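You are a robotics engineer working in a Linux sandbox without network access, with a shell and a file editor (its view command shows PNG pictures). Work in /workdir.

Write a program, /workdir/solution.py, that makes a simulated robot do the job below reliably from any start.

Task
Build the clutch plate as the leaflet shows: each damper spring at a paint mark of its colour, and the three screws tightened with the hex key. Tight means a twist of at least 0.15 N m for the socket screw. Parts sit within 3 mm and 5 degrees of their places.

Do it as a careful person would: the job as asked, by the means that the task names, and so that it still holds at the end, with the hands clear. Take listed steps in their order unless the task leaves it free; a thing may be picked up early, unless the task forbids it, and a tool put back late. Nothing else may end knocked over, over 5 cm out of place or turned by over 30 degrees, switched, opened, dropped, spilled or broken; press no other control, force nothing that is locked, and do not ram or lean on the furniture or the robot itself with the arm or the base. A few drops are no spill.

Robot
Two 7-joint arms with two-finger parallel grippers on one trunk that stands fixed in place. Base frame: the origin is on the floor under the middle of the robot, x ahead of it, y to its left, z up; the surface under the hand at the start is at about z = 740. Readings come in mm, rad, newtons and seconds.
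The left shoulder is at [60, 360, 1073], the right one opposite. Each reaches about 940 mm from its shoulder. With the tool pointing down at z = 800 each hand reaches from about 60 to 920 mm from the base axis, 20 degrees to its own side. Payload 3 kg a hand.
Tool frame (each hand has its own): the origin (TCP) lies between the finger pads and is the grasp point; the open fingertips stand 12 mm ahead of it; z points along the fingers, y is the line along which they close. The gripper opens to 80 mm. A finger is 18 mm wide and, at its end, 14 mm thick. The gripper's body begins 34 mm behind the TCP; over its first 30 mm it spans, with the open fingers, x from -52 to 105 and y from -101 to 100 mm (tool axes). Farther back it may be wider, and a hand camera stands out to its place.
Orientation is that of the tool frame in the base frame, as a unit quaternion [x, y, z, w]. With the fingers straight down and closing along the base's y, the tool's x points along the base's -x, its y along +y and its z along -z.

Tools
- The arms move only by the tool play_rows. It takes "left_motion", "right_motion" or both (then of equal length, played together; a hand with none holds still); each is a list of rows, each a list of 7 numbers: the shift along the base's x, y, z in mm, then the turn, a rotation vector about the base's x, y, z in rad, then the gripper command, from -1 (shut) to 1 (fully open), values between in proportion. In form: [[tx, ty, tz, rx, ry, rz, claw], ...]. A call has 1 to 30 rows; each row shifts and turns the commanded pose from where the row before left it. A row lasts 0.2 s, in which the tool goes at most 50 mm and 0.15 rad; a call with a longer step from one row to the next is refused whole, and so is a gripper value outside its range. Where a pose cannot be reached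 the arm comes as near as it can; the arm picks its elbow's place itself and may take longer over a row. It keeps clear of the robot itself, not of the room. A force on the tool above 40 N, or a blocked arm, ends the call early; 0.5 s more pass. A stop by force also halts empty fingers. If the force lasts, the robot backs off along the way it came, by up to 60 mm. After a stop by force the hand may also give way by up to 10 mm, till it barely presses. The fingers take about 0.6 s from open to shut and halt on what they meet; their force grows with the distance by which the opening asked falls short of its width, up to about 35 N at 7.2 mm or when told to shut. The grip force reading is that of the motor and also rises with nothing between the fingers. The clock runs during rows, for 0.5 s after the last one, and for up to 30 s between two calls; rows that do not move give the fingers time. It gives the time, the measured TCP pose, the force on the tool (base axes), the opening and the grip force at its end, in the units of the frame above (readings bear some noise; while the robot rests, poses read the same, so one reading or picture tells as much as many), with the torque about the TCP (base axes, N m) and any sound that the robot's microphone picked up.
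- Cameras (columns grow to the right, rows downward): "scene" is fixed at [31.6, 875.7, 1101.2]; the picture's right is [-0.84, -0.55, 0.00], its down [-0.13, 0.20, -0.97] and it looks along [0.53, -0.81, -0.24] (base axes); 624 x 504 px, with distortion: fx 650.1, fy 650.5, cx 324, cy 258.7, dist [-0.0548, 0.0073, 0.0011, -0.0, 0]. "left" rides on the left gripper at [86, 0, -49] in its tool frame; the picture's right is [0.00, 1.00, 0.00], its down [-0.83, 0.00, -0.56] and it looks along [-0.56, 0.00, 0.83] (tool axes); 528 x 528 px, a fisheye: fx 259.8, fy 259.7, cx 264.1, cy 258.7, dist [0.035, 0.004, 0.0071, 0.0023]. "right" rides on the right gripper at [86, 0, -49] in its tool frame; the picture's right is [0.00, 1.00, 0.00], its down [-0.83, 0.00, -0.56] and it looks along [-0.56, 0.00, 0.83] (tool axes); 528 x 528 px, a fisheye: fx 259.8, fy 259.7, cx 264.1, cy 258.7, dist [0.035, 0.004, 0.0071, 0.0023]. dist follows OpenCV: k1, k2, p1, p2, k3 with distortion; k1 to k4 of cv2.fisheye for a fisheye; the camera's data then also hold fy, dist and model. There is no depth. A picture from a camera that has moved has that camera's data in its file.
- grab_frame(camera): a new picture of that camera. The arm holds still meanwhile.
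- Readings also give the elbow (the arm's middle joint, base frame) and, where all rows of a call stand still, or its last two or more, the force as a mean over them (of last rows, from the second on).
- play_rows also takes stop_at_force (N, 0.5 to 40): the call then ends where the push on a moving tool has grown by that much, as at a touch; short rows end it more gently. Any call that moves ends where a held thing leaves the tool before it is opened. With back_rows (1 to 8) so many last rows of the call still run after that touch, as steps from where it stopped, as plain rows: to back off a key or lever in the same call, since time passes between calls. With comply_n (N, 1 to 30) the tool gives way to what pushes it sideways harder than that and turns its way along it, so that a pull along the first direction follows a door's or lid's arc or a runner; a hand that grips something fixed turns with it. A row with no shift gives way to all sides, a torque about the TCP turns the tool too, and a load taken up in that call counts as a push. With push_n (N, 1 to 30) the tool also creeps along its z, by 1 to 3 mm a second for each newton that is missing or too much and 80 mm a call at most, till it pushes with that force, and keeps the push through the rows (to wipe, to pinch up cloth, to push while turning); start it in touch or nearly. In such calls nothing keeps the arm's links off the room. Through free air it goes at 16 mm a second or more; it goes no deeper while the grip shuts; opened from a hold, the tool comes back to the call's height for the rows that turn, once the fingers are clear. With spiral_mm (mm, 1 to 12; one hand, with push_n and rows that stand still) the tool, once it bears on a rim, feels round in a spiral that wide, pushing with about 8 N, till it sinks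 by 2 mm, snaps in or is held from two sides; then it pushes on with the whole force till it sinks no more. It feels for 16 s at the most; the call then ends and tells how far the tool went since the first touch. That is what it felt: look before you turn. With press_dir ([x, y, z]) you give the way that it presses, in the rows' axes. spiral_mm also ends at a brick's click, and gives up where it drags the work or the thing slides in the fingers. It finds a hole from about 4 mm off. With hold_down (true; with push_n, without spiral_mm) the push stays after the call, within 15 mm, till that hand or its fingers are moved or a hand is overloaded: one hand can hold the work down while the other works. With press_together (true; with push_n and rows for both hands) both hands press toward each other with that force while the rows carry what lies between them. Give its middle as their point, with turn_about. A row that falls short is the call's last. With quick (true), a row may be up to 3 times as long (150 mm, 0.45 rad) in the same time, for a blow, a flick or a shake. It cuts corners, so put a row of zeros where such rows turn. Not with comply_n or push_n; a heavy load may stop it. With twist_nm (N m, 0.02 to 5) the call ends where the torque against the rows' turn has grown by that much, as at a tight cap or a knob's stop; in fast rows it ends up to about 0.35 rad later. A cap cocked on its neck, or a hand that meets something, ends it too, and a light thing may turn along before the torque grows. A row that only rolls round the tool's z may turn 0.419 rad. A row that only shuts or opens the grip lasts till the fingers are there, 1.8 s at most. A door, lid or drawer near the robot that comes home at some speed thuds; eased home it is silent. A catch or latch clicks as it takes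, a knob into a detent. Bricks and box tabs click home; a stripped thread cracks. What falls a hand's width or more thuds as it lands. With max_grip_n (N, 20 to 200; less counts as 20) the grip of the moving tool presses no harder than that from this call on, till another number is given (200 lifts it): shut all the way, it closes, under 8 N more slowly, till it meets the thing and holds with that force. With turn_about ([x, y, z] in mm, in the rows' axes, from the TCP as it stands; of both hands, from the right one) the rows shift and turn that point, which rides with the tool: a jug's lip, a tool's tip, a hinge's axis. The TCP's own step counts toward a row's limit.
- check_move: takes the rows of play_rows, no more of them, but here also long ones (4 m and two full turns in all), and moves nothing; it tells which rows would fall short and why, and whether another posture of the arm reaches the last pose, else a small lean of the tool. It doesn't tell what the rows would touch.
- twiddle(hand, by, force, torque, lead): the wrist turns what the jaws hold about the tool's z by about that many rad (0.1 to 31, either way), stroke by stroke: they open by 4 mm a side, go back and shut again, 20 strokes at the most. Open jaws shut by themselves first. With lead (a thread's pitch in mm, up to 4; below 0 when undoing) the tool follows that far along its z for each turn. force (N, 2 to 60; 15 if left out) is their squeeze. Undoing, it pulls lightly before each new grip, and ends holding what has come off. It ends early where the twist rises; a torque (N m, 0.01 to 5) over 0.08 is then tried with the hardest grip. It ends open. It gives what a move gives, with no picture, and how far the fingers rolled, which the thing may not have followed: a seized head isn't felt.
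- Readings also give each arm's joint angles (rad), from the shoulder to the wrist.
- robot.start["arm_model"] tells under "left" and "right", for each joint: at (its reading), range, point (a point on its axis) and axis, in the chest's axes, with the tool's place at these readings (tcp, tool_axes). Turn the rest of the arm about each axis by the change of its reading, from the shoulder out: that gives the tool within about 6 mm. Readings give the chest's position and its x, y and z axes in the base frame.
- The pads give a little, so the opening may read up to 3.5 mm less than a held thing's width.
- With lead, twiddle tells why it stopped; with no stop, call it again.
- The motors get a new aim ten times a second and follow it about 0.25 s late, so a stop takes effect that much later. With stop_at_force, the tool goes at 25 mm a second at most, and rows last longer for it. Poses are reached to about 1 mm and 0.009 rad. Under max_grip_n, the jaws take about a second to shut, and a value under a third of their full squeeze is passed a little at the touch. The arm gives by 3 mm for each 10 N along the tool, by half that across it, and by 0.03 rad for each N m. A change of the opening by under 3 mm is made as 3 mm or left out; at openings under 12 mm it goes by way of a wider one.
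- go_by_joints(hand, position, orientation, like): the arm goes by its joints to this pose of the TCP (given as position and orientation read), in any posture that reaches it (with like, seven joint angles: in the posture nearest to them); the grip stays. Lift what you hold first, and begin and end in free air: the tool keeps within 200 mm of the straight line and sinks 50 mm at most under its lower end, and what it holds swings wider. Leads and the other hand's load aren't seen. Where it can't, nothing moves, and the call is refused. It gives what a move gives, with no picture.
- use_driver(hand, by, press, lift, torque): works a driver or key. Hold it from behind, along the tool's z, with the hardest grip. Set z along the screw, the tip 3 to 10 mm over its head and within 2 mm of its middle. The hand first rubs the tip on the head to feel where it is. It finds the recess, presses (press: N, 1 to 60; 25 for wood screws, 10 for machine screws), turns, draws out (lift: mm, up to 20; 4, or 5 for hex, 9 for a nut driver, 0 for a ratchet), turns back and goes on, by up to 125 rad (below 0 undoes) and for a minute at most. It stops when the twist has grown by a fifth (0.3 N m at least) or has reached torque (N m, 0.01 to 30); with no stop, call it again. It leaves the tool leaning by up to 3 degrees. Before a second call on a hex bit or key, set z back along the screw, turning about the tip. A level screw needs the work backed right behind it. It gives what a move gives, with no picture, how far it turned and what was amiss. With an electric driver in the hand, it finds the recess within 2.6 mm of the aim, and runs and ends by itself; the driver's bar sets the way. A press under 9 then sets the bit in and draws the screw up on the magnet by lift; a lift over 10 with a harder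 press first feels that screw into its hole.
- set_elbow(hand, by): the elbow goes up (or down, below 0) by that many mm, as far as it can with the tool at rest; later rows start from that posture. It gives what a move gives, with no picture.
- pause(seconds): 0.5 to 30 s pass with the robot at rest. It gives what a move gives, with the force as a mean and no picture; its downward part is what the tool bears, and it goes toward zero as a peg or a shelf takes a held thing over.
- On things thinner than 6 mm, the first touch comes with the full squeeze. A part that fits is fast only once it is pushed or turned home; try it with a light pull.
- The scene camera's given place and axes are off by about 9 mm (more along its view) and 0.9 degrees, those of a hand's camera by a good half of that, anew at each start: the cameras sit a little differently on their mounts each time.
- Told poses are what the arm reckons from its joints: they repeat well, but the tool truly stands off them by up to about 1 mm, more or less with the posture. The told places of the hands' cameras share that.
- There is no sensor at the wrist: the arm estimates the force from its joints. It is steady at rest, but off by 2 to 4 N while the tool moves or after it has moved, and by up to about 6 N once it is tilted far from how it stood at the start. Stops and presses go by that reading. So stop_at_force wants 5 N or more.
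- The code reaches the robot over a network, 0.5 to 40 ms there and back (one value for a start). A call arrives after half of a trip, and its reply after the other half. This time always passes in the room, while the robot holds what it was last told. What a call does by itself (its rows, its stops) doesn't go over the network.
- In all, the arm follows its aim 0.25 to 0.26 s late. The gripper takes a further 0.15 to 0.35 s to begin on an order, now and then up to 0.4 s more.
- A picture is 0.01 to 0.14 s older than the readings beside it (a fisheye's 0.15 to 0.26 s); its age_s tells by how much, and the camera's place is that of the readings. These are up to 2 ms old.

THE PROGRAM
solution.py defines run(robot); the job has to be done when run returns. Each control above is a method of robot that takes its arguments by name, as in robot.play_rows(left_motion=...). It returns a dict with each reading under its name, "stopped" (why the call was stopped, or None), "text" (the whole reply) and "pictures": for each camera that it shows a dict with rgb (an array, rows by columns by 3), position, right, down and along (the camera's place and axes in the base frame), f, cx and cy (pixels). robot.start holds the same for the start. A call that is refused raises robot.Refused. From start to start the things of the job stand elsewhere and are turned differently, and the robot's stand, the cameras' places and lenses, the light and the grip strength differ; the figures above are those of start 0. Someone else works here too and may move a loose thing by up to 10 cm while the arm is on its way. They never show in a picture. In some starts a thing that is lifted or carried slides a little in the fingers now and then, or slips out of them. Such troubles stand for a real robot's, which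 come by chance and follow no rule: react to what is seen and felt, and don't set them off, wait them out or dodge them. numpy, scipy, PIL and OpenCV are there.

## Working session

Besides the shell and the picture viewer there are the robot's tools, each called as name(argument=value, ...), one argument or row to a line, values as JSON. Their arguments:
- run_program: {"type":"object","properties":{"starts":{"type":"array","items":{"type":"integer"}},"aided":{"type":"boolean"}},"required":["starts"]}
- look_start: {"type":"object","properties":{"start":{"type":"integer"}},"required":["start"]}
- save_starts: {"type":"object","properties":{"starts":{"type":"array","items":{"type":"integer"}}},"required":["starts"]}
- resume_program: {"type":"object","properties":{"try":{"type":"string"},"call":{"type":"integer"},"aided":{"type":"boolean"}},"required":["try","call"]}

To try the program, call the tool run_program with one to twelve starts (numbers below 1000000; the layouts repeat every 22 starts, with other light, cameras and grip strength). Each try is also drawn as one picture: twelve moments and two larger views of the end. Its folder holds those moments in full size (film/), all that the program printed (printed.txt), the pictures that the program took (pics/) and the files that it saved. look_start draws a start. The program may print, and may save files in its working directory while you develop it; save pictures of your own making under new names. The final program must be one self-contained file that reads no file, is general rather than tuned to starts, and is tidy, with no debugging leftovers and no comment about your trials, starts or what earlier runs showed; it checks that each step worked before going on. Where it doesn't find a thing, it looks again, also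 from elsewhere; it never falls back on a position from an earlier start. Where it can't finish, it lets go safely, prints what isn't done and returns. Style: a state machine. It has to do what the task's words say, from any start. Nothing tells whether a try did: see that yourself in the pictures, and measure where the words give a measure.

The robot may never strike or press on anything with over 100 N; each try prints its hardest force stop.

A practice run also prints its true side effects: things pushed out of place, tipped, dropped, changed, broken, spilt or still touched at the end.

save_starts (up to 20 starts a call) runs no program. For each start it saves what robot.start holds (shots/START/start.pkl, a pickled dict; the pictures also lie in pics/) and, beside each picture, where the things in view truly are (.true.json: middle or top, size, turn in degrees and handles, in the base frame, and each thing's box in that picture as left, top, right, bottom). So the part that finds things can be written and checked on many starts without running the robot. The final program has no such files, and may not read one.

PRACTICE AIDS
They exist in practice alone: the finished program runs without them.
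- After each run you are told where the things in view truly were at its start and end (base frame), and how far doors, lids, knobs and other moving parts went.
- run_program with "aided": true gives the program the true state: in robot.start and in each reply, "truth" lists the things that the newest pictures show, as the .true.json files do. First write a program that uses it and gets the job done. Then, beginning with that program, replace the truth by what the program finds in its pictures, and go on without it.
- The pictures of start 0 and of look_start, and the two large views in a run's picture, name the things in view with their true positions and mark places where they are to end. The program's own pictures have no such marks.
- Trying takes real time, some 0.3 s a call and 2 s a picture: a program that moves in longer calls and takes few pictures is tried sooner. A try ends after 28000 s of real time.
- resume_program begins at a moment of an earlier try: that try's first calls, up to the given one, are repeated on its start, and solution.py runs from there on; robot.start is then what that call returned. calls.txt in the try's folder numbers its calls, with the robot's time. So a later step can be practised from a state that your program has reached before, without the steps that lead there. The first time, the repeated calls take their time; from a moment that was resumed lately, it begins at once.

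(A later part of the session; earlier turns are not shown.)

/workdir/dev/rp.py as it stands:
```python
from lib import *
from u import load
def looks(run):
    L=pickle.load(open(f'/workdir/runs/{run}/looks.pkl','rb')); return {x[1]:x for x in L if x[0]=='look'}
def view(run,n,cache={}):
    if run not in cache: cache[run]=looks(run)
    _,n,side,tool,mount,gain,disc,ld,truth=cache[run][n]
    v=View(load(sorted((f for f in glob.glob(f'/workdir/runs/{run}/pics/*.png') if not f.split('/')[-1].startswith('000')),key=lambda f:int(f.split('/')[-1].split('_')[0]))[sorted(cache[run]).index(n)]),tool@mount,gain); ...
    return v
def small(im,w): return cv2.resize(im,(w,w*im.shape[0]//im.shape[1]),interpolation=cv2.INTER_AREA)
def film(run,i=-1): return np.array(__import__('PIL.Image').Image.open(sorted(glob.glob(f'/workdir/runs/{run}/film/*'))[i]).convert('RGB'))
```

```bash
cd /workdir; sed -n 255,281p src/h_job.py; echo ------; sed -n 128,168p src/f_arm.py; cat dev/lv.py; ls runs | tail -8; ls runs/028*; OMP_NUM_THREADS=1 python dev/t80.py 028 | cut -c1-230
```

```text
        kind, tried = self.todo[0].kind, []
        for centre in [self.lost_at, *[self.room.at(place, 0) for place in LOOKOUTS[kind.side]]]:
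            if centre is not None:
                with suppress(Missed):
                    self.survey(self.room.ground(centre))
            first = self.arm.side if self.setbacks else kind.side
            for side in sorted(self.arms, key=lambda side: (len(self.arms[side].failures) // 2, side != first)):
                parts = [part for part in self.room.loose if part.kind is kind
                         and not any(side == other and apart(pose, part.pose) < 10 for other, pose in tried)]
                if parts:
                    self.use(side)
                for grasp, part in sorted(zip(map(self.grasp, parts), parts), key=self.urgency):
                    tried.append((side, part.pose))
                    with suppress(Missed):
                        return self.inspect(part, grasp)
        raise Trouble(f'no {kind.name} is within reach')

    def urgency(self, candidate):
        """What lies on the disc is taken first, then what is easiest."""
        grasp, part = candidate
        return apart(part.pose, self.room.disc) > DISC_RADIUS, grasp.cost

    def inspect(self, part, grasp):
        """Look at a part from close by and plan its grasp."""
        arm, room, (kind, pose, _) = self.arm, self.room, part
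        yaw = 0 if grasp is NO_CHOICE or kind is SCREW else bearing(-grasp.pose[:3, 0])
        self.views = [arm.look_at(place_of(pose), 150, yaw)]
------
    # ---- motion

    def play(self, rows, **options):
        for first in range(0, len(rows), 30):
            motion = [[*map(float, row), self.opening / 40 - 1] for row in rows[first:first + 30]]
            self.note(self.robot.play_rows(**{self.side + '_motion': motion}, **options))
            if self.stopped:
                self.goal = self.pose
                return False
        return True

    def follow(self, poses, **options):
        """Move through the poses, a row each. Tells whether the move ran to its end."""
        rows = [np.r_[place_of(after) - place_of(before), rotation_of(after @ inverse(before))]
                for before, after in zip([self.goal, *poses], poses)]
        self.goal = poses[-1]
        done = self.play(rows, **options)
        if 'push_n' in options:
            self.goal = shifted(self.goal, (self.pose[2, 3] - self.goal[2, 3] - 0.3 * options['push_n']) * Z)
        return done

    def slide(self, pose, step=30.0, **options):
        """Move in a straight line."""
        shift, turn = place_of(pose) - place_of(self.goal), rotation_of(pose @ inverse(self.goal))
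        count = int(np.ceil(max(length(shift) / step, length(turn) / 0.14, 1)))
        return self.follow([frame(place_of(self.goal) + share * shift, share * turn) @ frame(-place_of(self.goal)) @ self.goal
                            for share in np.arange(1, count + 1) / count], **options)

    def turn(self, angle, point, lead=0.0, step=0.14, **options):
        """Turn clockwise about the upright through a point, sinking by the lead for each full turn."""
        count = int(np.ceil(abs(angle) / step))
        return self.follow([shifted(spun(self.goal, -part, point), -lead * part / (2 * np.pi) * Z)
                            for part in angle * np.arange(1, count + 1) / count], **options)

    def glide(self, pose, step=30.0):
        """Move in a straight line through free air."""
        if not self.slide(pose, step) or length(place_of(self.pose) - place_of(pose)) > 5:
            raise Trouble(f'the {self.side} arm did not get to its place')

    def feel(self, pose, force=7.0, step=3.0):
        """Move gently till the hand meets something. Returns the way that was left to go."""
import sys,re
run,a,b=sys.argv[1],int(sys.argv[2]),int(sys.argv[3]); skip=sys.argv[4].split(',') if len(sys.argv)>4 else []
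import glob
run=glob.glob(f'/workdir/runs/{run}*')[0] if '_' in run else None
L=[l for l in open(run+'/log.txt').read().split('\n') if re.match(r' *\d+ +[\d.]+ ',l) and a<=int(l[:5])<=b]
out=[]
for i,l in enumerate(L):
    if any(s in l for s in skip) or re.search(r'(spot .*|dark) \[\]',l) or 'force on the tool changed' in l: continue
    m=re.search(r'fit (.*?) (\[.*?\])',l)
    if m and i+1<len(L) and m.group(0) in L[i+1]: continue
    n=l[:5].strip(); l=re.sub(r' +',' ',l[12:]).strip().replace('[ ','[').replace(' ]',']').replace('. ',' ').replace('.]',']').replace('-0 ','0 ').replace('-0]','0]')
    l=re.sub(r'(travel .* tilt \d+) \[.*',r'\1',l).replace('; the commanded pose is now the','').replace(' []','')
    if l.startswith('look') and 'truth' not in l: continue
    out.append(n+' '+l[:170])
print('\n'.join(out))
028_start226
028_start227
028_start230
028_start232
028_start235
028_start237
028_start238
028_start241
runs/028_start220:
calls.txt
film.png
log.txt
looks.pkl
printed.txt
solution.py
states.pkl

runs/028_start221:
calls.txt
film.png
log.txt
looks.pkl
printed.txt
solution.py
states.pkl

runs/028_start222:
calls.txt
film.png
log.txt
looks.pkl
printed.txt
solution.py
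states.pkl

runs/028_start224:
calls.txt
film.png
log.txt
looks.pkl
printed.txt
solution.py
states.pkl

runs/028_start226:
calls.txt
film.png
log.txt
looks.pkl
printed.txt
solution.py
states.pkl

runs/028_start227:
calls.txt
film.png
log.txt
looks.pkl
printed.txt
solution.py
states.pkl

runs/028_start230:
calls.txt
film.png
log.txt
looks.pkl
printed.txt
solution.py
states.pkl

runs/028_start232:
calls.txt
film.png
log.txt
looks.pkl
printed.txt
solution.py
states.pkl

runs/028_start235:
calls.txt
film.png
log.txt
looks.pkl
printed.txt
solution.py
states.pkl

runs/028_start237:
calls.txt
film.png
log.txt
looks.pkl
printed.txt
solution.py
states.pkl

runs/028_start238:
calls.txt
film.png
log.txt
looks.pkl
printed.txt
solution.py
states.pkl

runs/028_start241:
calls.txt
film.png
log.txt
looks.pkl
printed.txt
solution.py
states.pkl
     220 122 hub at [ 19.  33. 861.] -> [([45.0, 55.0, 819.0], 18)] done@ [168] recov 1
     220 182 red spring at [ 40.  68. 842.] -> [([42.0, 19.0, 796.0], 125)] done@ [230] recov 1
     220 331 yellow spring at [-33.  82. 829.] -> [([-30.0, 79.0, 789.0], 24)] done@ [376] recov 1
SKIP 220 390 yellow spring at [ -9.  93. 826.] -> [([0.0, 52.0, 790.0], 89)] done@ [508] recov 4
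     220 525 friction washer at [   8. -102.  827.] -> [([9.0, -94.0, 786.0], 7)] done@ [615] recov 1
     220 631 preload ring at [  -7. -111.  824.] -> [([-5.0, -90.0, 785.0], 8)] done@ [681] recov 1
     220 695 cover at [ 42. -98. 853.] -> [([75.0, -151.0, 780.0], 15)] done@ [] recov 5
     221 88 hub at [ 48.  93. 861.] -> [([44.0, 80.0, 805.0], 10)] done@ [136] recov 1
     221 150 red spring at [ 45.  63. 842.] -> [([41.0, 41.0, 797.0], 11)] done@ [198] recov 1
SKIP 221 384 friction washer at [ 12. -51. 851.] -> [([1.0, -54.0, 791.0], 5)] done@ [546] recov 4
     221 563 preload ring at [  6. -95. 838.] -> [([1.0, -87.0, 788.0], 12)] done@ [608] recov 1
     221 623 cover at [ 11. -21. 860.] -> [([12.0, -23.0, 822.0], 23)] done@ [671] recov 1
     221 694 screw at [-23. -67. 844.] -> [([-13.0, -50.0, 799.0], 66)] done@ [793] recov 1
SKIP 221 844 screw at [-59. 101. 833.] -> [([-37.0, 93.0, 790.0], 0)] done@ [985] recov 4
     222 79 hub at [ 35.  99. 861.] -> [([53.0, 171.0, 787.0], 15)] done@ [128] recov 1
     222 169 red spring at [-35.  76. 826.] -> [([-37.0, 79.0, 789.0], 75)] done@ [214] recov 1
     222 321 red spring at [-44. 111. 823.] -> [([-24.0, 95.0, 790.0], 24)] done@ [366] recov 1
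SKIP 222 380 yellow spring at [-27.  86. 834.] -> [([-3.0, 53.0, 790.0], 150)] done@ [474] recov 4
SKIP 222 748 yellow spring at [  50. -102.  828.] -> [([59.0, -84.0, 790.0], 10)] done@ [753] recov 1
     224 82 hub at [ 20.  36. 861.] -> [([38.0, 51.0, 819.0], 18)] done@ [126] recov 1
     224 140 red spring at [ 34.  80. 837.] -> [([1.0, 32.0, 797.0], 158)] done@ [187] recov 1
     224 201 red spring at [ 30.  83. 830.] -> [([37.0, 128.0, 790.0], 45)] done@ [245] recov 1
     224 259 red spring at [  7.  67. 848.] -> [([7.0, 37.0, 797.0], 5)] done@ [310] recov 1
     224 324 yellow spring at [ 45.  54. 844.] -> [([83.0, 17.0, 789.0], 155)] done@ [368] recov 1
     224 446 friction washer at [  19. -107.  835.] -> [([17.0, -81.0, 789.0], 14)] done@ [534] recov 2
     224 580 cover at [ 17. -35. 854.] -> [([24.0, -51.0, 815.0], 21)] done@ [659] recov 2
     224 683 screw at [ -2. -83. 834.] -> [([26.0, -86.0, 785.0], 61)] done@ [814] recov 1
     224 943 screw at [-101.  -58.  833.] -> [([-79.0, -44.0, 784.0], 89)] done@ [1191] recov 2
     226 139 red spring at [ 41.  83. 831.] -> [([183.0, 88.0, 750.0], 60)] done@ [185] recov 1
     226 371 yellow spring at [-23.  79. 840.] -> [([-18.0, 269.0, 762.0], 118)] done@ [414] recov 1
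     226 466 friction washer at [  -0. -116.  826.] -> [([2.0, -89.0, 786.0], 8)] done@ [513] recov 1
     226 559 cover at [ 36. -75. 854.] -> [([46.0, -93.0, 794.0], 11)] done@ [605] recov 1
     226 687 screw at [-83. -97. 819.] -> [([-71.0, -83.0, 786.0], 74)] done@ [761] recov 1
SKIP 226 1049 screw at [ 20. -97. 835.] -> [([25.0, -83.0, 788.0], 0)] done@ [] recov 2
     227 84 hub at [ 45.  68. 861.] -> [([41.0, 59.0, 819.0], 18)] done@ [130] recov 1
     227 260 yellow spring at [ 41.  90. 830.] -> [([78.0, 63.0, 790.0], 134)] done@ [304] recov 1
     227 388 friction washer at [ 13. -92. 829.] -> [([12.0, -73.0, 791.0], 18)] done@ [438] recov 1
     227 452 preload ring at [ -11. -105.  824.] -> [([-10.0, -99.0, 785.0], 7)] done@ [497] recov 1
     227 516 cover at [ 40. -63. 854.] -> [([95.0, -144.0, 779.0], 15)] done@ [564] recov 1
     227 623 screw at [ -1. -98. 834.] -> [([22.0, -73.0, 805.0], 0)] done@ [694] recov 1
SKIP 227 768 screw at [-60. -97. 833.] -> [([-50.0, -85.0, 790.0], 0)] done@ [980] recov 4
     230 137 red spring at [ 29.  59. 831.] -> [([33.0, 34.0, 796.0], 66)] done@ [185] recov 1
     230 253 red spring at [ -8. 100. 826.] -> [([-52.0, 86.0, 790.0], 135)] done@ [298] recov 1
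     230 408 friction washer at [ 11. -95. 837.] -> [([-14.0, -65.0, 790.0], 17)] done@ [499] recov 2
     230 550 cover at [ 10. -14. 900.] -> [([9.0, -22.0, 822.0], 23)] done@ [598] recov 1
     230 626 screw at [  7. -97. 834.] -> [([8.0, -89.0, 785.0], 62)] done@ [761] recov 1
SKIP 230 812 screw at [-30.  63. 841.] -> [([-7.0, 31.0, 805.0], 0)] done@ [1060] recov 4
     232 114 hub at [ 42. 117. 850.] -> [([36.0, 90.0, 805.0], 11)] done@ [161] recov 1
     232 265 yellow spring at [ 48.  96. 830.] -> [([194.0, 60.0, 750.0], 120)] done@ [308] recov 1
     232 593 preload ring at [  1. -40. 850.] -> [([2.0, -21.0, 809.0], 48)] done@ [643] recov 1
     232 657 cover at [ 22. -47. 854.] -> [([8.0, -22.0, 822.0], 23)] done@ [719] recov 1
     232 745 screw at [ -3. -84. 834.] -> [([27.0, -77.0, 784.0], 90)] done@ [819] recov 1
     235 114 hub at [ 33. 108. 855.] -> [([35.0, 108.0, 802.0], 10)] done@ [161] recov 1
     235 261 yellow spring at [ 45.  85. 831.] -> [([75.0, 41.0, 789.0], 93)] done@ [306] recov 1
     235 381 friction washer at [ 10. -50. 851.] -> [([3.0, -4.0, 810.0], 39)] done@ [444] recov 1
     235 487 cover at [ 31. -69. 854.] -> [([12.0, -26.0, 822.0], 24)] done@ [535] recov 1
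     235 637 screw at [   2. -120.  824.] -> [([15.0, -103.0, 790.0], 0)] done@ [713] recov 1
SKIP 235 753 screw at [  15. -103.  833.] -> [([7.0, -87.0, 790.0], 15)] done@ [] recov 4
     237 80 hub at [ 45.  91. 861.] -> [([131.0, 192.0, 780.0], 20)] done@ [] recov 5
     238 86 hub at [ 43.  72. 861.] -> [([39.0, 62.0, 819.0], 18)] done@ [133] recov 1
     238 147 red spring at [ 50.  89. 826.] -> [([55.0, 70.0, 790.0], 56)] done@ [192] recov 1
     238 243 red spring at [-35.  77. 826.] -> [([-64.0, 56.0, 789.0], 162)] done@ [289] recov 1
     238 419 friction washer at [  6. -80. 841.] -> [([-6.0, -74.0, 790.0], 15)] done@ [508] recov 2
     238 523 preload ring at [  -7. -104.  826.] -> [([-6.0, -98.0, 785.0], 7)] done@ [566] recov 1
     238 624 screw at [ -17. -123.  820.] -> [([-30.0, -93.0, 790.0], 180)] done@ [672] recov 1
     241 81 hub at [ 47.  95. 861.] -> [([42.0, 84.0, 805.0], 11)] done@ [131] recov 1
     241 200 red spring at [  9. 130. 820.] -> [([12.0, 83.0, 788.0], 93)] done@ [247] recov 1
     241 287 red spring at [  6.  79. 840.] -> [([3.0, 36.0, 797.0], 66)] done@ [333] recov 1
     241 379 yellow spring at [ 34.  78. 837.] -> [([91.0, 34.0, 790.0], 90)] done@ [424] recov 1
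     241 505 friction washer at [   9. -118.  827.] -> [([10.0, -96.0, 786.0], 7)] done@ [554] recov 1
     241 568 preload ring at [ -1. -76. 831.] -> [([-0.0, -66.0, 790.0], 20)] done@ [658] recov 2
     241 717 screw at [-11. -73. 834.] -> [([-16.0, -69.0, 800.0], 74)] done@ [766] recov 1
     241 859 screw at [-32.  77. 832.] -> [([-35.0, 79.0, 785.0], 62)] done@ [943] recov 1
```

```bash
cd /workdir; python dev/lv.py 028_start222 380 760 "spot,fit red,fit yellow,loose" | cut -c1-190 | head -190
```

```text
380 ! TESTSLIP the held thing left the tool [720.1 56.7 834.4]
383 TROUBLE the left arm was stopped on its way
383 STATE recover yellow spring 10
385 STATE find yellow spring 10
386 travel left [731.5 35.4 1021.9] yaw 60 tilt 0
389 travel left [704.4 -24.9 888.9] yaw -128 tilt 0
392 travel left [668.9 -5.8 838.9] yaw -98 tilt 0
397 travel left [732.2 -55.1 838.9] yaw -158 tilt 0
399 STATE check yellow spring 10
399 grip left 0 -> 0.0
402 travel left [746.8 22.5 818] yaw 180 tilt 0
403 feel [746.8 22.5 800] off [0.9 -0.3 15.8] F [1.1, -0.5, 1.9] w 0.0
404 pat 9.8
405 travel left [681.7 22.9 855.9] yaw 180 tilt 0
407 TROUBLE the yellow spring does not sit rightly
407 STATE recover yellow spring 10
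409 STATE find yellow spring 10
410 travel left [704.6 -22.2 882.6] yaw -130 tilt 0
413 travel left [668.7 -2.6 838.9] yaw -100 tilt 0
418 travel left [729.8 -54.4 838.9] yaw -160 tilt 0
420 aim yellow spring [743.9 23.9 791.3] axis [177.1 24] cost 22.2 hold 57 4.5 slant 1 truth [([744.0, 22.0, 790.0], 147)]
420 STATE pick yellow spring 10
421 grip left 46 -> 45.6
424 travel left [744.2 23.8 837.8] yaw -93 tilt 1
426 aim yellow spring [742.9 24.3 794.2] axis [178 24.6] cost 20.9 hold 57 4.5 slant 2 truth [([744.0, 22.0, 790.0], 147)]
426 grip left 46 -> 45.6
428 feel [743.4 24.3 808.7] off [0 0.2 0.5] F [1.1, -2.9, 0.4] w 45.6
429 grip left 0 -> 0.0
430 grip left 46 -> 46.2
430 TROUBLE the jaws did not close rightly on the yellow spring
430 STATE recover yellow spring 10
432 STATE find yellow spring 10
433 travel left [400 470 1250] yaw 0 tilt 0
434 travel right [701.1 51.8 896.7] yaw 147 tilt 0
437 travel right [770.6 -48.5 852.8] yaw -3 tilt 0
440 travel right [674.9 57.7 852.8] yaw 87 tilt 0
442 aim yellow spring [742.5 23.4 791.3] axis [178.2 28.4] cost 27.6 hold 62 7.0 slant 21 truth [([743.0, 23.0, 791.0], 144)]
442 STATE pick yellow spring 10
443 grip right 46 -> 44.8
446 travel right [745.4 27.3 840.2] yaw 77 tilt 21
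448 aim yellow spring [742.6 23.4 791.2] axis [177.6 28] cost 27.6 hold 62 7.0 slant 21 truth [([743.0, 23.0, 791.0], 144)]
448 grip right 46 -> 44.8
450 feel [745.4 27.3 808.1] off [-0.1 0 0.5] F [-1.3, 2.1, 2.9] w 44.8
451 grip right 0 -> 0.0
452 grip right 46 -> 45.9
452 TROUBLE the jaws did not close rightly on the yellow spring
452 STATE recover yellow spring 10
454 STATE find yellow spring 10
456 travel right [757.1 -25.5 896.7] yaw -73 tilt 0
459 travel right [687.8 -27.4 852.8] yaw -73 tilt 0
462 travel right [736.5 -53.1 852.8] yaw -163 tilt 0
464 STATE check yellow spring 10
465 grip right 0 -> 0.0
468 travel right [746.4 22.6 818] yaw 180 tilt 0
469 feel [746.4 22.6 800] off [0.9 0.5 15.2] F [-0.2, 2.6, 2.7] w 0.0
470 pat 9.2
472 travel right [691.3 23 869.8] yaw 180 tilt 0
474 TROUBLE the yellow spring does not sit rightly
474 SKIPPED yellow spring
474 STATE next_step yellow spring 9
474 STATE find yellow spring 9
475 travel right [400 -360 1370] yaw 0 tilt 0
476 travel left [716.1 -31.3 881] yaw -120 tilt 0
478 aim yellow spring [748.5 23.3 797.3] axis [5.7 0] cost 0.7 hold 0 0.0 slant 0 truth [([747.0, 21.0, 790.0], 154)]
478 STATE pick yellow spring 9
479 grip left 48 -> 49.0
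480 travel left [748.5 23.3 844.3] yaw -84 tilt 0
482 aim yellow spring [746.7 22.2 790.7] axis [1.4 -25.8] cost 28.4 hold 58 7.0 slant 13 truth [([747.0, 21.0, 790.0], 154)]
483 grip left 46 -> 46.2
485 feel [748.1 28.8 807] off [-0.2 0.1 0.4] F [0.7, -1.0, -0.4] w 46.2
486 grip left 0 -> 0.0
487 grip left 46 -> 46.5
487 TROUBLE the jaws did not close rightly on the yellow spring
487 STATE recover yellow spring 9
489 STATE find yellow spring 9
490 travel left [723.1 -32.3 888.9] yaw -114 tilt 0
494 travel left [688.7 -24.6 838.9] yaw -84 tilt 0
499 travel left [788.5 96.8 838.9] yaw 6 tilt 0
501 aim yellow spring [751.2 24.1 794.4] axis [-5 -25.9] cost 21.2 hold 57 4.5 slant 3 truth [([754.0, 22.0, 790.0], 151)]
501 STATE pick yellow spring 9
501 grip left 46 -> 46.5
502 travel left [752 24 840.9] yaw -95 tilt 3
504 aim yellow spring [753.8 22.9 790.9] axis [-5.5 -24.9] cost 23.7 hold 58 7.0 slant 2 truth [([754.0, 22.0, 790.0], 151)]
504 grip left 46 -> 46.5
506 feel [755.2 32.8 805.4] off [0.3 -0.5 0.4] F [2.8, -1.8, -1.9] w 46.5
507 grip left 0 -> 0.0
508 grip left 46 -> 46.2
508 TROUBLE the jaws did not close rightly on the yellow spring
508 STATE recover yellow spring 9
510 STATE find yellow spring 9
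512 travel left [400 470 1250] yaw 0 tilt 0
513 travel right [711.1 55.7 899.9] yaw 142 tilt 0
516 travel right [784.5 -52.1 852.8] yaw -8 tilt 0
519 travel right [698.7 62.3 852.8] yaw 82 tilt 0
521 aim yellow spring [761.7 21.8 793.2] axis [176.1 19.8] cost 25.2 hold 50 5.5 slant 7 truth [([763.0, 22.0, 791.0], 151)]
521 STATE pick yellow spring 9
522 grip right 46 -> 45.9
523 travel right [761.9 30.3 839.2] yaw 84 tilt 7
525 aim yellow spring [761.6 21.8 793.2] axis [175.6 19.7] cost 25.1 hold 50 5.5 slant 7 truth [([763.0, 22.0, 791.0], 151)]
525 grip right 46 -> 45.9
527 feel [761.9 30.3 807.2] off [0 -0.1 -0.2] F [-3.8, -0.6, 1.3] w 45.9
528 grip right 0 -> 0.0
529 grip right 46 -> 46.2
529 TROUBLE the jaws did not close rightly on the yellow spring
529 STATE recover yellow spring 9
531 STATE find yellow spring 9
533 travel right [719.4 50.4 898.6] yaw 146 tilt 0
536 travel right [758.8 -52.3 852.8] yaw -34 tilt 0
539 travel right [704.5 59 852.8] yaw 86 tilt 0
541 aim yellow spring [770.9 23.1 789.8] axis [174.6 23.5] cost 27.0 hold 50 5.5 slant 13 truth [([771.0, 22.0, 790.0], 148)]
541 STATE pick yellow spring 9
541 grip right 46 -> 46.2
542 travel right [772.4 29.9 836.6] yaw 79 tilt 13
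544 aim yellow spring [771.5 23.3 788.7] axis [173.1 23.1] cost 26.1 hold 62 7.0 slant 13 truth [([771.0, 22.0, 790.0], 148)]
544 grip right 46 -> 46.2
546 feel [773.1 29.7 805] off [0.2 0.1 0.4] F [-1.4, 1.9, 2.8] w 46.2
547 grip right 0 -> 0.0
548 grip right 46 -> 46.2
548 TROUBLE the jaws did not close rightly on the yellow spring
548 STATE recover yellow spring 9
550 STATE find yellow spring 9
551 travel right [720.8 33 895.2] yaw 169 tilt 0
554 travel right [757.4 -50.5 852.8] yaw -41 tilt 0
557 travel right [717.4 66.6 852.8] yaw 79 tilt 0
559 aim yellow spring [779.1 22.7 789.4] axis [171.7 23.1] cost 26.3 hold 50 5.5 slant 13 truth [([779.0, 22.0, 790.0], 150)]
559 STATE pick yellow spring 9
559 grip right 46 -> 46.2
560 travel right [780.9 29.3 836.3] yaw 76 tilt 13
562 aim yellow spring [779.2 22.6 789.3] axis [171.5 23.5] cost 26.4 hold 50 5.5 slant 13 truth [([779.0, 22.0, 790.0], 150)]
562 grip right 46 -> 46.2
564 feel [781.2 29.3 804.2] off [-0.3 -0.4 0.6] F [-1.2, 1.0, 2.3] w 46.2
565 grip right 0 -> 0.0
566 grip right 46 -> 46.5
566 TROUBLE the jaws did not close rightly on the yellow spring
566 SKIPPED yellow spring
566 STATE next_step yellow spring 8
566 STATE find yellow spring 8
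568 travel right [400 -360 1370] yaw 0 tilt 0
569 travel left [726.7 -8.6 881] yaw -149 tilt 0
571 aim yellow spring [788.6 23.2 797.3] axis [167.2 0] cost 3.6 hold 0 0.0 slant 7 truth [([786.0, 22.0, 784.0], 113)]
571 STATE pick yellow spring 8
572 grip left 48 -> 46.2
573 travel left [789 25 844.2] yaw -103 tilt 7
575 aim yellow spring [785.2 22.3 784.1] axis [164.3 0] cost 8.6 hold 9 4.0 slant 7 truth [([786.0, 22.0, 784.0], 113)]
576 grip left 42 -> 42.3
578 feel [785.7 24.2 800.5] off [0.8 -0.5 4.7] F [2.2, -0.6, 1.9] w 42.3
578 TROUBLE the fingers met something on their way to the yellow spring
578 STATE recover yellow spring 8
580 STATE find yellow spring 8
581 travel left [730.1 5.4 888.9] yaw -163 tilt 0
585 travel left [708.9 -1.3 838.9] yaw -103 tilt 0
590 travel left [731 -35.7 838.9] yaw 167 tilt 0
592 aim yellow spring [785.1 21.8 785] axis [164.9 0] cost 8.8 hold 9 4.0 slant 7 truth [([786.0, 22.0, 784.0], 113)]
592 STATE pick yellow spring 8
592 grip left 42 -> 42.3
595 travel left [785.6 23.7 833.4] yaw 75 tilt 7
597 aim yellow spring [785.7 21.6 784.9] axis [165.1 0] cost 8.7 hold 9 4.0 slant 7 truth [([786.0, 22.0, 784.0], 113)]
597 grip left 42 -> 42.3
599 feel [786.2 23.5 801.3] off [0.9 -0.2 3.9] F [-1.8, -0.7, 1.2] w 42.3
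599 TROUBLE the fingers met something on their way to the yellow spring
599 STATE recover yellow spring 8
601 STATE find yellow spring 8
602 travel left [400 470 1250] yaw 0 tilt 0
603 travel right [735.8 35.4 890.5] yaw 165 tilt 0
606 travel right [759.6 -50.4 852.8] yaw -45 tilt 0
609 travel right [712 33.3 852.8] yaw 105 tilt 0
611 aim yellow spring [785.2 22.6 783.6] axis [165.7 0] cost 11.6 hold 15 8.0 slant 14 truth [([786.0, 22.0, 784.0], 113)]
611 STATE pick yellow spring 8
612 grip right 42 -> 42.3
613 travel right [786.2 26.3 833.6] yaw 76 tilt 14
615 MISSED the yellow spring is not where it was seen
615 TROUBLE the yellow spring is not where it was seen
615 STATE recover yellow spring 8
617 STATE find yellow spring 8
618 travel right [735.8 35.4 889.1] yaw 166 tilt 0
621 travel right [761 -50.1 852.8] yaw -44 tilt 0
624 travel right [712.2 32.9 852.8] yaw 106 tilt 0
626 MISSED the yellow spring cannot be grasped there
627 travel right [664.8 147.1 867.8] yaw -28 tilt 0
630 travel right [653.1 98.3 817.8] yaw 2 tilt 0
633 travel right [573.3 228 817.8] yaw 62 tilt 0
635 aim yellow spring [619.3 169.3 763] axis [91.1 3.6] cost 1.7 hold 0 0.0 slant 4 truth [([621.0, 169.0, 762.0], 0)]
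635 STATE pick yellow spring 8
636 grip right 48 -> 48.4
637 travel right [619.3 168.4 810] yaw 1 tilt 4
639 aim yellow spring [619.8 169.4 762] axis [90.9 0] cost 1.4 hold 0 0.0 slant 0 truth [([621.0, 169.0, 762.0], 0)]
639 grip right 48 -> 48.4
641 feel [619.8 169.4 777] off [-0.2 0 -0.6] F [-0.2, 3.5, 1.0] w 48.4
642 grip right 0 -> 34.7
645 look right [619.6 169.5 806.7] w 34.7 truth-load [1.2 -0.4 0.1] y-90.0 t0
```

```bash
cd /workdir; python dev/lv.py 028_start221 844 1100 "spot,travel,STATE recover,grip" | cut -c1-200 | head -120
```

```text
844 look right [387.9 20.7 832.8] w 11.8 truth-load [0 0.3 0.6] y-15.0 t0
844 fit screw [844] q=0.52 [388.3 20.7 821.4] d [0.3 0 1] deg [0 -3.3 0]
844 STATE place screw 3
844 ! TESTSLIP the held thing left the tool [388.1 20.6 833]
847 TROUBLE the right arm was stopped on its way
849 STATE find screw 3
852 loose
855 dark [(0.57, [509.0, -112.0]), (0.55, [229.0, -269.0])]
855 loose [([471.0, -153.0, 820.0], 90)]
858 loose
858 MISSED the screw is not where it was seen
861 loose
864 dark [(0.59, [189.0, -274.0]), (0.58, [222.0, -346.0])]
864 loose
867 loose
870 loose
874 loose
874 TROUBLE no screw is within reach
876 STATE find screw 3
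879 loose
883 dark [(0.64, [509.0, -112.0])]
883 loose [([471.0, -153.0, 820.0], 90)]
886 loose
886 MISSED the screw is not where it was seen
889 loose
892 dark [(0.63, [189.0, -276.0]), (0.58, [222.0, -345.0])]
892 loose
895 loose
898 loose
902 dark [(0.61, [268.0, 34.0])]
902 loose [([266.0, 31.0, 750.0], 90)]
905 dark [(0.55, [265.0, 29.0])]
905 loose [([265.0, 29.0, 750.0], 90)]
914 fit screw [905, 909, 914] q=0.46 [267.8 26.7 752] d [-0.1 0.3 0] deg [0 0 0]
914 fit screw [914] q=0.59 [267.8 26.7 752] d [0 0 0] deg [0 0 0]
914 aim screw [267.8 26.7 752] axis [-70.1 -51.8] cost 42.5 hold 66 15.3 slant 17 truth
914 STATE pick screw 3
919 fit screw [905, 909, 914, 919] q=0.40 [267.9 29.9 751.8] d [0.3 0.3 -0.1] deg [0 3.4 4.7]
919 MISSED what was sighted is no screw
919 TROUBLE what was sighted is no screw
921 STATE find screw 3
924 dark [(0.58, [265.0, 28.0])]
924 loose [([265.0, 28.0, 750.0], 90)]
933 fit screw [924, 928, 933] q=0.44 [268 29.3 751.7] d [-0.2 -0.1 0] deg [0 0 0]
933 fit screw [933] q=0.47 [267.8 29.5 751.8] d [-0.2 0.2 0.1] deg [0 0 0]
933 MISSED the screw cannot be grasped there
937 dark [(0.58, [265.0, 28.0])]
937 loose [([265.0, 28.0, 750.0], 90)]
946 fit screw [937, 941, 946] q=0.24 [267.6 24.8 745.3] d [-0.6 1.1 -1.3] deg [0 11.2 2.3]
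946 MISSED what was sighted is no screw
949 dark [(0.6, [509.0, -112.0]), (0.56, [227.0, -268.0])]
949 loose [([265.0, 28.0, 750.0], 90), ([471.0, -153.0, 820.0], 90)]
952 loose [([265.0, 28.0, 750.0], 90)]
952 MISSED the screw is not where it was seen
955 loose [([265.0, 28.0, 750.0], 90)]
958 dark [(0.58, [222.0, -345.0]), (0.57, [189.0, -274.0])]
958 loose [([265.0, 28.0, 750.0], 90)]
961 loose
964 loose
968 dark [(0.59, [268.0, 34.0])]
968 loose [([266.0, 31.0, 750.0], 90)]
968 TROUBLE no screw is within reach
970 STATE find screw 3
973 dark [(0.56, [265.0, 29.0])]
973 loose [([265.0, 29.0, 750.0], 90)]
982 fit screw [973, 977, 982] q=0.42 [269.1 20.9 749.5] d [0.1 -0.1 0] deg [0 0 0]
982 fit screw [982] q=0.42 [269 20.6 749.9] d [-0.1 -0.3 0.3] deg [0 0 0]
982 aim screw [269.1 20.9 749.5] axis [100.8 -19] cost 32.2 hold 66 10.4 slant 0 truth
982 STATE pick screw 3
985 fit screw [973, 977, 982, 985] q=0.38 [268.9 21.3 750.2] d [0 -0.3 0] deg [0 -6.2 0.4]
985 MISSED what was sighted is no screw
985 TROUBLE what was sighted is no screw
985 SKIPPED screw
985 STATE next_step screw 2
985 STATE find screw 2
989 dark [(0.56, [265.0, 28.0])]
998 fit screw [989, 993, 998] q=0.23 [268.4 24.7 746] d [0.2 -0.3 -0.6] deg [0 -2.7 2]
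998 MISSED what was sighted is no screw
1002 dark [(0.57, [264.0, 28.0])]
1011 fit screw [1002, 1006, 1011] q=0.42 [268.5 28.7 750.5] d [0.2 0.5 -0.2] deg [0 4.3 0.6]
1011 MISSED what was sighted is no screw
1015 dark [(0.61, [509.0, -112.0]), (0.56, [227.0, -268.0])]
1018 MISSED the screw is not where it was seen
1024 dark [(0.6, [224.0, -343.0]), (0.6, [189.0, -276.0])]
1034 dark [(0.58, [267.0, 34.0])]
1038 dark [(0.56, [265.0, 29.0])]
1047 fit screw [1038, 1042, 1047] q=0.15 [268 26.8 743.9] d [-0.3 0.9 -2.7] deg [0 14.2 2.3]
1047 MISSED what was sighted is no screw
1047 TROUBLE no screw is within reach
1049 STATE find screw 2
1052 dark [(0.55, [265.0, 28.0])]
1052 loose [([265.0, 28.0, 750.0], 90)]
1061 fit screw [1052, 1056, 1061] q=0.17 [268 24.3 746.5] d [-0.3 -0.1 -0.1] deg [0 2.2 -0.1]
1061 MISSED what was sighted is no screw
1065 dark [(0.57, [265.0, 28.0])]
1065 loose [([265.0, 28.0, 750.0], 90)]
1074 fit screw [1065, 1069, 1074] q=0.41 [269.2 26.6 749.6] d [-0.8 -0.2 1.7] deg [0 1 -0.8]
1074 MISSED what was sighted is no screw
1078 dark [(0.58, [509.0, -110.0]), (0.57, [229.0, -268.0])]
1078 loose [([265.0, 28.0, 750.0], 90), ([471.0, -152.0, 820.0], 90)]
1081 loose [([265.0, 28.0, 750.0], 90)]
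1081 MISSED the screw is not where it was seen
1084 loose [([265.0, 28.0, 750.0], 90)]
1087 dark [(0.63, [189.0, -274.0]), (0.58, [222.0, -346.0])]
1087 loose [([265.0, 28.0, 750.0], 90)]
1090 loose
1093 loose
1097 dark [(0.59, [267.0, 36.0])]
1097 loose [([265.0, 32.0, 750.0], 90)]
1097 TROUBLE no screw is within reach
1099 STATE find screw 2
```

```bash
cd /workdir; cat dev/hook_slip2.txt; python dev/lv.py 028_start227 768 1000 "spot,travel,STATE recover,grip,fit SCREW_HEAD" | cut -c1-170 | head -70
```

```text
_S = dict(armed=False, n=0, rng=None, todo=None, R=0)
_follow, _swing = Arm.follow, Arm.swing
def _shed(a, poses):
    _S['armed'] = False; a.opening = a.width + 8; _log('   ! TESTSLIP the held thing left the tool', place_of(a.goal))
    _follow(a, poses); a.wait(0.5); a.opening = 0; a.play([np.zeros(6)]); a.goal = a.pose
def _f(a, poses, **k):
    if a.load and _S['armed'] and len(poses) > 3 and not k and apart(poses[0], poses[-1]) > 40:
        d = np.array([apart(p, a.disc) for p in poses]); n = int(np.argmax(d <= max(_S['R'], d.min() + 8))) - 1
        if n > 0 and not _follow(a, poses[:n]): return False
        _shed(a, poses[max(n, 0):max(n, 0) + 2]); return False
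    return _follow(a, poses, **k)
def _w(a, pose, joints):
    if a.load and _S['armed']:
        Q = np.linspace(a.joints, joints, 60); d = np.array([apart(a.reach(q), a.disc) for q in Q]); q = Q[np.argmax(d <= max(_S['R'], d.min() + 8))]
        if _swing(a, a.reach(q), q): _shed(a, [a.goal]); raise Trouble('test slip')
    return _swing(a, pose, joints)
Arm.follow, Arm.swing = _f, _w
def HOOK(job, state):
    name = state.__name__
    if _S['rng'] is None: _S['rng'] = np.random.default_rng(int(job.robot.start['pictures']['scene']['rgb'].sum()))
    if name == 'next_step':
        _S['n'] = 0
        if job.todo[0].kind is KEY: return None
    _S['armed'] = False
    if name == 'place':
        k = job.arm.load.kind; p = (0 if len(job.todo) == 15 else 0.4 if 'spring' in k.name else 0.7 if k is SCREW else 0.8) if _S['n'] == 0 else 0
        _S['armed'] = _S['rng'].random() < p and job.release(job.arm.load).part is not None; _S['n'] += _S['armed']
        _S['R'] = _S['rng'].uniform(*((40, 130) if k is SCREW else (30, 100) if 'spring' in k.name else (10, 90)))
    if name == 'run_down':
        def quick():
            pose = job.gauge_screw(job.arm.disc @ job.step.pose); return job.tick_off(pose)
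        return quick
    if job.setbacks >= 5 and job.todo[0].kind not in (HUB, COVER) and not job.arm.load:
        _log('SKIPPED', job.todo[0].kind.name); print('skipped', job.todo[0].kind.name, _D['calls']); job.todo = job.todo[1:]; job.setbacks = 0; return HOOK(job, job.next_step)
    return state
PATIENCE = 6
768 look left [436.7 -26.7 832.8] w 12.5 truth-load [0.4 0.7 0.6] y12.0 t0
768 fit screw [768] q=0.75 [436.9 -26.7 820.4] d [0.3 0.1 1] deg [0 -3.3 0]
768 STATE place screw 3
768 ! TESTSLIP the held thing left the tool [436.5 -26.9 833]
771 TROUBLE the left arm was stopped on its way
773 STATE find screw 3
776 loose
780 loose
783 loose
786 dark [(0.64, [254.0, -244.0])]
786 loose
789 dark [(0.67, [627.0, 247.0])]
789 loose [([647.0, 264.0, 762.0], 90)]
792 loose
792 MISSED the screw is not where it was seen
795 loose
799 dark [(0.58, [318.0, 184.0])]
799 loose [([316.0, 181.0, 750.0], 90)]
802 dark [(0.58, [316.0, 178.0])]
802 loose [([316.0, 178.0, 750.0], 90)]
811 fit screw [802, 806, 811] q=0.36 [319.7 175.7 750.5] d [0.4 0.4 0.3] deg [0 -11 0.6]
811 MISSED what was sighted is no screw
815 dark [(0.56, [316.0, 178.0])]
815 loose [([316.0, 178.0, 750.0], 90)]
824 fit screw [815, 819, 824] q=0.26 [316.1 181.4 746.8] d [0 -0.3 -0.7] deg [0 -0.3 2.3]
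824 MISSED what was sighted is no screw
824 TROUBLE no screw is within reach
826 STATE find screw 3
829 loose
832 loose
835 loose
838 dark [(0.62, [255.0, -244.0])]
838 loose
841 dark [(0.67, [626.0, 247.0])]
841 loose [([646.0, 264.0, 762.0], 90)]
844 loose
844 MISSED the screw is not where it was seen
847 loose
851 dark [(0.58, [318.0, 186.0])]
851 loose [([316.0, 183.0, 750.0], 90)]
854 dark [(0.58, [315.0, 178.0])]
854 loose [([315.0, 178.0, 750.0], 90)]
863 fit screw [854, 858, 863] q=0.30 [319.7 171.3 749.2] d [0.5 -0.2 0.2] deg [0 4.5 -8.1]
863 MISSED what was sighted is no screw
867 dark [(0.57, [316.0, 178.0])]
867 loose [([316.0, 178.0, 750.0], 90)]
876 fit screw [867, 871, 876] q=0.25 [318.9 171.6 751.7] d [-0.2 0.1 0] deg [0 0.2 -1.2]
876 MISSED what was sighted is no screw
876 TROUBLE no screw is within reach
878 STATE find screw 3
881 loose
884 loose
887 loose
890 dark [(0.65, [256.0, -242.0])]
890 loose
893 dark [(0.67, [626.0, 247.0])]
893 loose [([646.0, 264.0, 762.0], 90)]
896 loose
896 MISSED the screw is not where it was seen
899 loose
903 dark [(0.58, [318.0, 186.0])]
903 loose [([316.0, 183.0, 750.0], 90)]
906 dark [(0.59, [316.0, 178.0])]
906 loose [([316.0, 178.0, 750.0], 90)]
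915 fit screw [906, 910, 915] q=0.35 [317.8 176.3 752.6] d [0.3 0.8 0.6] deg [0 -1.5 0.8]
915 MISSED what was sighted is no screw
919 dark [(0.56, [316.0, 178.0])]
919 loose [([316.0, 178.0, 750.0], 90)]
928 fit screw [919, 923, 928] q=0.23 [318.8 172.1 751.9] d [-0.3 0.6 0.2] deg [0 -0.3 3.3]
928 MISSED what was sighted is no screw
```

```bash
cd /workdir; python dev/lv.py 028_start220 695 1000 "travel,STATE recover,grip" | cut -c1-200 | head -60; cat runs/028_start220/printed.txt | tail -5
```

```text
695 ! TESTSLIP the held thing left the tool [589.1 -29.1 853.4]
698 TROUBLE the right arm was stopped on its way
700 STATE find cover 5
703 loose [([620.0, -82.0, 776.0], 14)]
706 loose [([620.0, -80.0, 776.0], 14)]
713 fit cover [706, 709, 713] q=0.52 [620.6 -81.5 775.6] d [0.1 -0.1 0] deg [0 0 0]
713 fit cover [713] q=0.64 [620.6 -81.4 775.8] d [0 0.1 0.2] deg [0 0 0]
713 aim cover [620.6 -81.5 775.6] axis [102.6 14.9] cost 1.6 hold 1 0 slant 15 truth [([622.0, -82.0, 780.0], 15)]
713 STATE pick cover 5
719 fit cover [706, 709, 713, 719] q=0.48 [620.6 -81.5 775.6] d [0.1 -0.1 0] deg [0 0 0]
719 fit cover [719] q=0.44 [620.6 -81.6 776.3] d [-0.1 -0.1 0.7] deg [0 0 0]
719 aim cover [620.6 -81.5 775.6] axis [102.6 14.9] cost 1.6 hold 1 0 slant 15 truth [([622.0, -82.0, 780.0], 15)]
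721 feel [622 -84.8 788.6] off [0.3 -0.3 0.6] F [0.0, -1.7, 2.2] w 66.0
725 look right [621.5 -84.5 818.2] w 51.0 truth-load [1.9 0.2 4.3] y-108.0 t15
725 STATE place cover 5
729 look right [547.2 69.4 842.8] w 51.0 truth-load [0.9 0.6 4.2] y-90.0 t0
729 fit MARKS [729] q=0.28 [546.7 69.3 778.3] d [-0.1 0.1 0] deg [0 0 0]
731 feel [546.8 69.3 808.3] off [0.8 0.2 10] F [-1.2, -3.2, -0.7] w 51.0
734 feel [547.7 69.3 808.3] off [-1 0 10.6] F [0.7, -0.9, -1.8] w 51.0
737 feel [547.2 70.1 808.3] off [0.1 -0.4 10.1] F [-0.1, -0.6, -1.2] w 51.0
740 feel [546.3 70.1 808.3] off [0.3 0.2 10.3] F [-0.4, -1.3, -1.5] w 51.0
743 feel [545.9 69.3 808.3] off [0.2 0.4 10] F [0.7, -1.1, -2.3] w 51.0
746 feel [546.3 68.6 808.3] off [0 0.6 10.4] F [0.1, -0.8, -1.5] w 51.0
749 feel [547.2 68.6 808.3] off [-0.3 -0.5 10.2] F [-1.2, -0.6, -1.9] w 51.0
752 feel [548.5 69.3 808.3] off [-0.9 -0.3 10.4] F [-1.4, -1.5, -1.0] w 51.0
755 feel [548.2 70.2 808.3] off [-0.5 -0.6 10.3] F [-3.8, -2.7, -0.3] w 51.0
758 feel [547.6 70.8 808.3] off [-0.2 -0.9 10.4] F [-3.6, -3.2, -2.5] w 51.0
761 feel [546.8 71 808.3] off [0.6 -1.1 13.1] F [-3.2, -5.3, -2.6] w 51.0
764 feel [545.9 70.8 808.3] off [1.1 0 15.9] F [-2.6, -5.0, -3.4] w 51.0
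767 feel [545.3 70.2 808.3] off [-0.2 2.5 21.1] F [-0.1, -1.0, -2.9] w 51.0
770 feel [545.1 69.3 808.3] off [0.5 0.5 10.2] F [0.7, -1.6, -1.4] w 51.0
773 feel [545.3 68.5 808.3] off [0.3 0.1 10.2] F [3.4, 1.6, -3.0] w 51.0
776 feel [545.9 67.9 808.3] off [-0.6 0.4 10.2] F [1.0, -1.0, -1.8] w 51.0
779 feel [546.8 67.6 808.3] off [-0.4 0.1 10.5] F [0.5, -0.4, -1.5] w 51.0
782 feel [547.6 67.9 808.3] off [-0.3 0 10.5] F [-1.5, 2.0, -2.9] w 51.0
785 feel [548.2 68.5 808.3] off [-0.7 -0.2 10.2] F [-0.9, -0.5, -0.6] w 51.0
786 TROUBLE the cover does not go in
792 look right [582.4 -221.8 783.9] w 51.0 truth-load [0.6 0.8 5.1] y-30.0 t0
793 feel [581.2 -220.8 764.8] off [1.3 -0.9 3.5] F [-0.3, -0.5, -1.9] w 51.0
795 STATE find cover 5
798 loose [([582.0, -222.0, 755.0], 0)]
804 fit cover [798, 801, 804] q=0.45 [582.1 -221.5 754.8] d [-0.1 0 0] deg [0 0 0]
804 fit cover [804] q=0.49 [582 -221.6 755.1] d [-0.1 -0.2 0.3] deg [0 0 0]
804 aim cover [582.1 -221.5 754.8] axis [59.9 0] cost 0.4 hold 0 0 slant 0 truth [([583.0, -221.0, 759.0], 0)]
804 STATE pick cover 5
808 fit cover [798, 801, 804, 808] q=0.42 [582.2 -221.5 754.8] d [0 0 0] deg [0 0 0]
808 fit cover [808] q=0.53 [582.2 -221.6 755.3] d [0 -0.1 0.5] deg [0 0 0]
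808 aim cover [582.2 -221.5 754.8] axis [59.9 0] cost 0.4 hold 0 0 slant 0 truth [([583.0, -221.0, 759.0], 0)]
810 feel [582.2 -221.5 768.3] off [-0.1 0.4 -0.2] F [-0.6, -0.9, 0.2] w 66.0
814 look right [581.6 -221.3 798.4] w 51.7 truth-load [0.3 0.3 3.7] y-30.0 t0
814 STATE place cover 5
818 look right [546.6 69.1 842.3] w 51.7 truth-load [0.4 0.8 3.8] y30.0 t0
818 fit MARKS [818] q=0.30 [546.8 69 778.3] d [0.1 -0.2 0] deg [0 0 0]
820 feel [546.8 68.9 807.4] off [0.3 -0.3 7] F [-0.5, -2.6, -1.0] w 51.7
822 STATE check cover 5
825 feel [546.8 69.2 800.8] off [0 0.3 12.4] F [-0.9, -1.0, 2.1] w 57.9
826 pat 6.4
830 fit shape [830] q=0.31 [547.9 70.1 800.5] d [1.1 0.9 5.7] deg [0 0 1.2]
830 TROUBLE the cover does not sit rightly
832 STATE find cover 5
skipped yellow spring 508
Not in place: cover, screw, screw, screw, hex key. Screws put in but not tightened: 0
t=1273 real=4171 ['72:the hub is not where it was seen', '414:the yellow spring does not sit rightly', '432:the yellow spring does not sit rightly', '454:the jaws did not close rightly on the yellow sprin', '508:no yellow spring is within reach']
```

```bash
cd /workdir; for s in "226 1049 1200" "235 753 800" "230 812 900"; do set -- $s; echo == $1; python dev/lv.py 028_start$1 $2 $3 "spot,travel,STATE recover,grip,fit SCREW_HEAD,loose" | cut -c1-170 | head -28; done; cat dev/st.py
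```

```text
== 226
1049 ! TESTSLIP the held thing left the tool [717 -177 834.6]
1052 TROUBLE the right arm was stopped on its way
1054 STATE find screw 2
1057 dark [(0.87, [706.0, -131.0]), (0.86, [689.0, -131.0]), (0.83, [725.0, -347.0]), (0.68, [626.0, -79.0]), (0.61, [722.0, -163.0])]
1060 dark [(0.86, [688.0, -131.0]), (0.86, [703.0, -131.0]), (0.59, [717.0, -161.0])]
1068 fit screw [1060, 1063, 1068] q=0.48 [689 -131.3 801.2] d [-0.3 0.1 0] deg [0 0 0]
1068 fit screw [1068] q=0.41 [688.8 -131.2 801.2] d [-0.2 0.1 0.1] deg [0 0 0]
1068 aim screw [689 -131.3 801.2] axis [-176.3 1.1] cost 19.6 hold 62 2 slant 15 truth
1068 STATE pick screw 2
1074 fit screw [1060, 1063, 1068, 1074] q=0.43 [689.2 -131.4 801.2] d [0.1 0 0] deg [0 0 0]
1074 fit screw [1074] q=0.48 [682.9 -131.4 805.5] d [-6.3 0 4.4] deg [0 0 0]
1074 aim screw [689.2 -131.4 801.2] axis [-173.7 1.1] cost 17.0 hold 62 2 slant 15 truth
1076 feel [677.9 -132.7 809.5] off [0.4 0.2 0.2] F [-2.2, 0.1, 1.4] w 22.0
1078 TROUBLE the jaws did not close rightly on the screw
1080 STATE find screw 2
1085 dark [(0.86, [694.0, -135.0]), (0.85, [706.0, -135.0]), (0.6, [723.0, -165.0])]
1093 fit screw [1085, 1088, 1093] q=0.42 [723 -168.1 788.5] d [-0.4 1 0] deg [0 0 0]
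1093 fit screw [1093] q=0.48 [722.7 -168.4 788.1] d [-0.3 -0.3 -0.4] deg [0 0 0]
1093 MISSED the screw cannot be grasped there
1097 dark [(0.85, [705.0, -134.0]), (0.85, [693.0, -134.0]), (0.58, [723.0, -162.0])]
1103 fit screw [1097, 1100, 1103] q=0.37 [696.8 -129.2 799.9] d [0.2 -0.3 -0.7] deg [0 -3 1.9]
1103 MISSED what was sighted is no screw
1106 dark [(0.86, [703.0, -133.0]), (0.86, [689.0, -133.0]), (0.62, [718.0, -163.0])]
1112 fit screw [1106, 1109, 1112] q=0.36 [689.5 -129.5 798.3] d [0.2 -0.7 -2.5] deg [0 0.1 5]
1112 MISSED what was sighted is no screw
1112 MISSED the left camera cannot be brought there
1112 MISSED the left camera cannot be brought there
1116 dark [(0.86, [702.0, -132.0]), (0.86, [689.0, -132.0]), (0.64, [717.0, -160.0])]
== 235
753 look right [511.4 -82.6 833] w 12.2 truth-load [0.6 -0.3 1.2] y-107.0 t1
753 fit screw [753] q=0.72 [511.4 -82.5 820.7] d [0 0.2 0.9] deg [0 -1.5 0]
753 STATE place screw 2
753 ! TESTSLIP the held thing left the tool [511.5 -82.7 833]
756 TROUBLE the right arm was stopped on its way
758 STATE find screw 2
761 dark [(0.68, [536.0, 88.0])]
764 dark [(0.66, [560.0, -10.0])]
767 MISSED the screw is not where it was seen
773 dark [(0.66, [256.0, -277.0])]
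776 dark [(0.56, [538.0, -46.0]), (0.55, [507.0, -67.0])]
779 dark [(0.55, [539.0, -38.0])]
779 MISSED the screw is not where it was seen
782 dark [(0.72, [572.0, 109.0]), (0.58, [263.0, -74.0]), (0.58, [567.0, -36.0])]
785 dark [(0.6, [534.0, 79.0])]
785 MISSED the screw is not where it was seen
789 dark [(0.58, [319.0, 135.0]), (0.56, [564.0, 52.0])]
792 dark [(0.58, [316.0, 128.0])]
== 230
812 ! TESTSLIP the held thing left the tool [466.6 -17.3 840.9]
815 TROUBLE the right arm was stopped on its way
817 STATE find screw 3
820 dark [(0.63, [504.0, -167.0])]
823 MISSED the screw is not where it was seen
826 dark [(0.57, [277.0, -263.0])]
832 dark [(0.65, [254.0, -348.0])]
835 dark [(0.57, [502.0, -167.0]), (0.56, [538.0, -17.0])]
840 MISSED the screw is not where it was seen
843 dark [(0.66, [519.0, -29.0]), (0.63, [570.0, 7.0]), (0.61, [259.0, -149.0])]
846 dark [(0.59, [532.0, -19.0])]
846 MISSED the screw is not where it was seen
849 dark [(0.58, [535.0, -22.0])]
849 MISSED the screw is not where it was seen
852 dark [(0.6, [318.0, 34.0])]
855 dark [(0.57, [315.0, 28.0])]
862 fit screw [855, 859, 862] q=0.32 [308.8 30.1 759.3] d [-0.2 0.2 -1.4] deg [0 2.3 -4.7]
862 MISSED what was sighted is no screw
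866 dark [(0.57, [315.0, 28.0])]
872 fit screw [866, 869, 872] q=0.25 [316.4 24.5 746.5] d [-0.5 0.2 0.4] deg [0 3.2 -1.2]
872 MISSED what was sighted is no screw
872 TROUBLE no screw is within reach
874 STATE find screw 3
877 dark [(0.61, [503.0, -167.0]), (0.57, [632.0, 101.0])]
880 MISSED the screw is not where it was seen
885 MISSED the screw is not where it was seen
895 dark [(0.62, [253.0, -351.0]), (0.57, [262.0, -333.0])]
898 dark [(0.57, [502.0, -169.0])]
from rp import *
def job_at(run,call):
    d=pickle.load(open(f'/workdir/runs/{run}/states.pkl','rb'))
    class R: start=d['start']; Refused=KeyError
    j=Job(R); s=d[max(k for k in d if k!='start' and k<=call)]
    K={v.name:v for v in list(globals().values()) if isinstance(v,Kind)}; P=lambda L:[Part(K[n],p,w and Hold(*w)) for n,p,w in L]
    j.room=Room(s['room'][0]); j.room.built,j.room.loose=P(s['room'][1]),P(s['room'][2]); j.todo=P(s['todo']); j.parked=s['parked']; j.arm=j.arms[s['side']]
    vars(j).update(s['extra'])
    for k,a in j.arms.items():
        a.mount,a.gain,a.disc,a.opening,a.goal,l=s['arms'][k]; a.load=l and P(l)[0]; a.room=j.room; a.note(s['reply'])
    return j
def crop(v,point,half,size=400,parts=()):
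    c=v.project(np.array(point,float)); im=np.clip(v.lens['rgb'],0,255).astype(np.uint8); k=size/(2*half)
    M=np.array([[k,0,size/2-k*c[0]],[0,k,size/2-k*c[1]]]); o=cv2.warpAffine(im,M,(size,size),flags=cv2.INTER_CUBIC)
    for shape,pose in parts:
        pts,_=shape.outline(carry(inverse(pose),v.eye))
        for p in v.project(carry(pose,pts)): cv2.circle(o,tuple((k*(p-c)+size/2).round().astype(int)),1,(0,255,0),-1)
    return o
def show(ims,cols=3,name='a'):
    ims=list(ims); ims+=[0*ims[0]]*(-len(ims)%cols)
    __import__('PIL.Image').Image.fromarray(np.vstack([np.hstack(ims[i:i+cols]) for i in range(0,len(ims),cols)])).save(f'/workdir/v/{name}.png')
```

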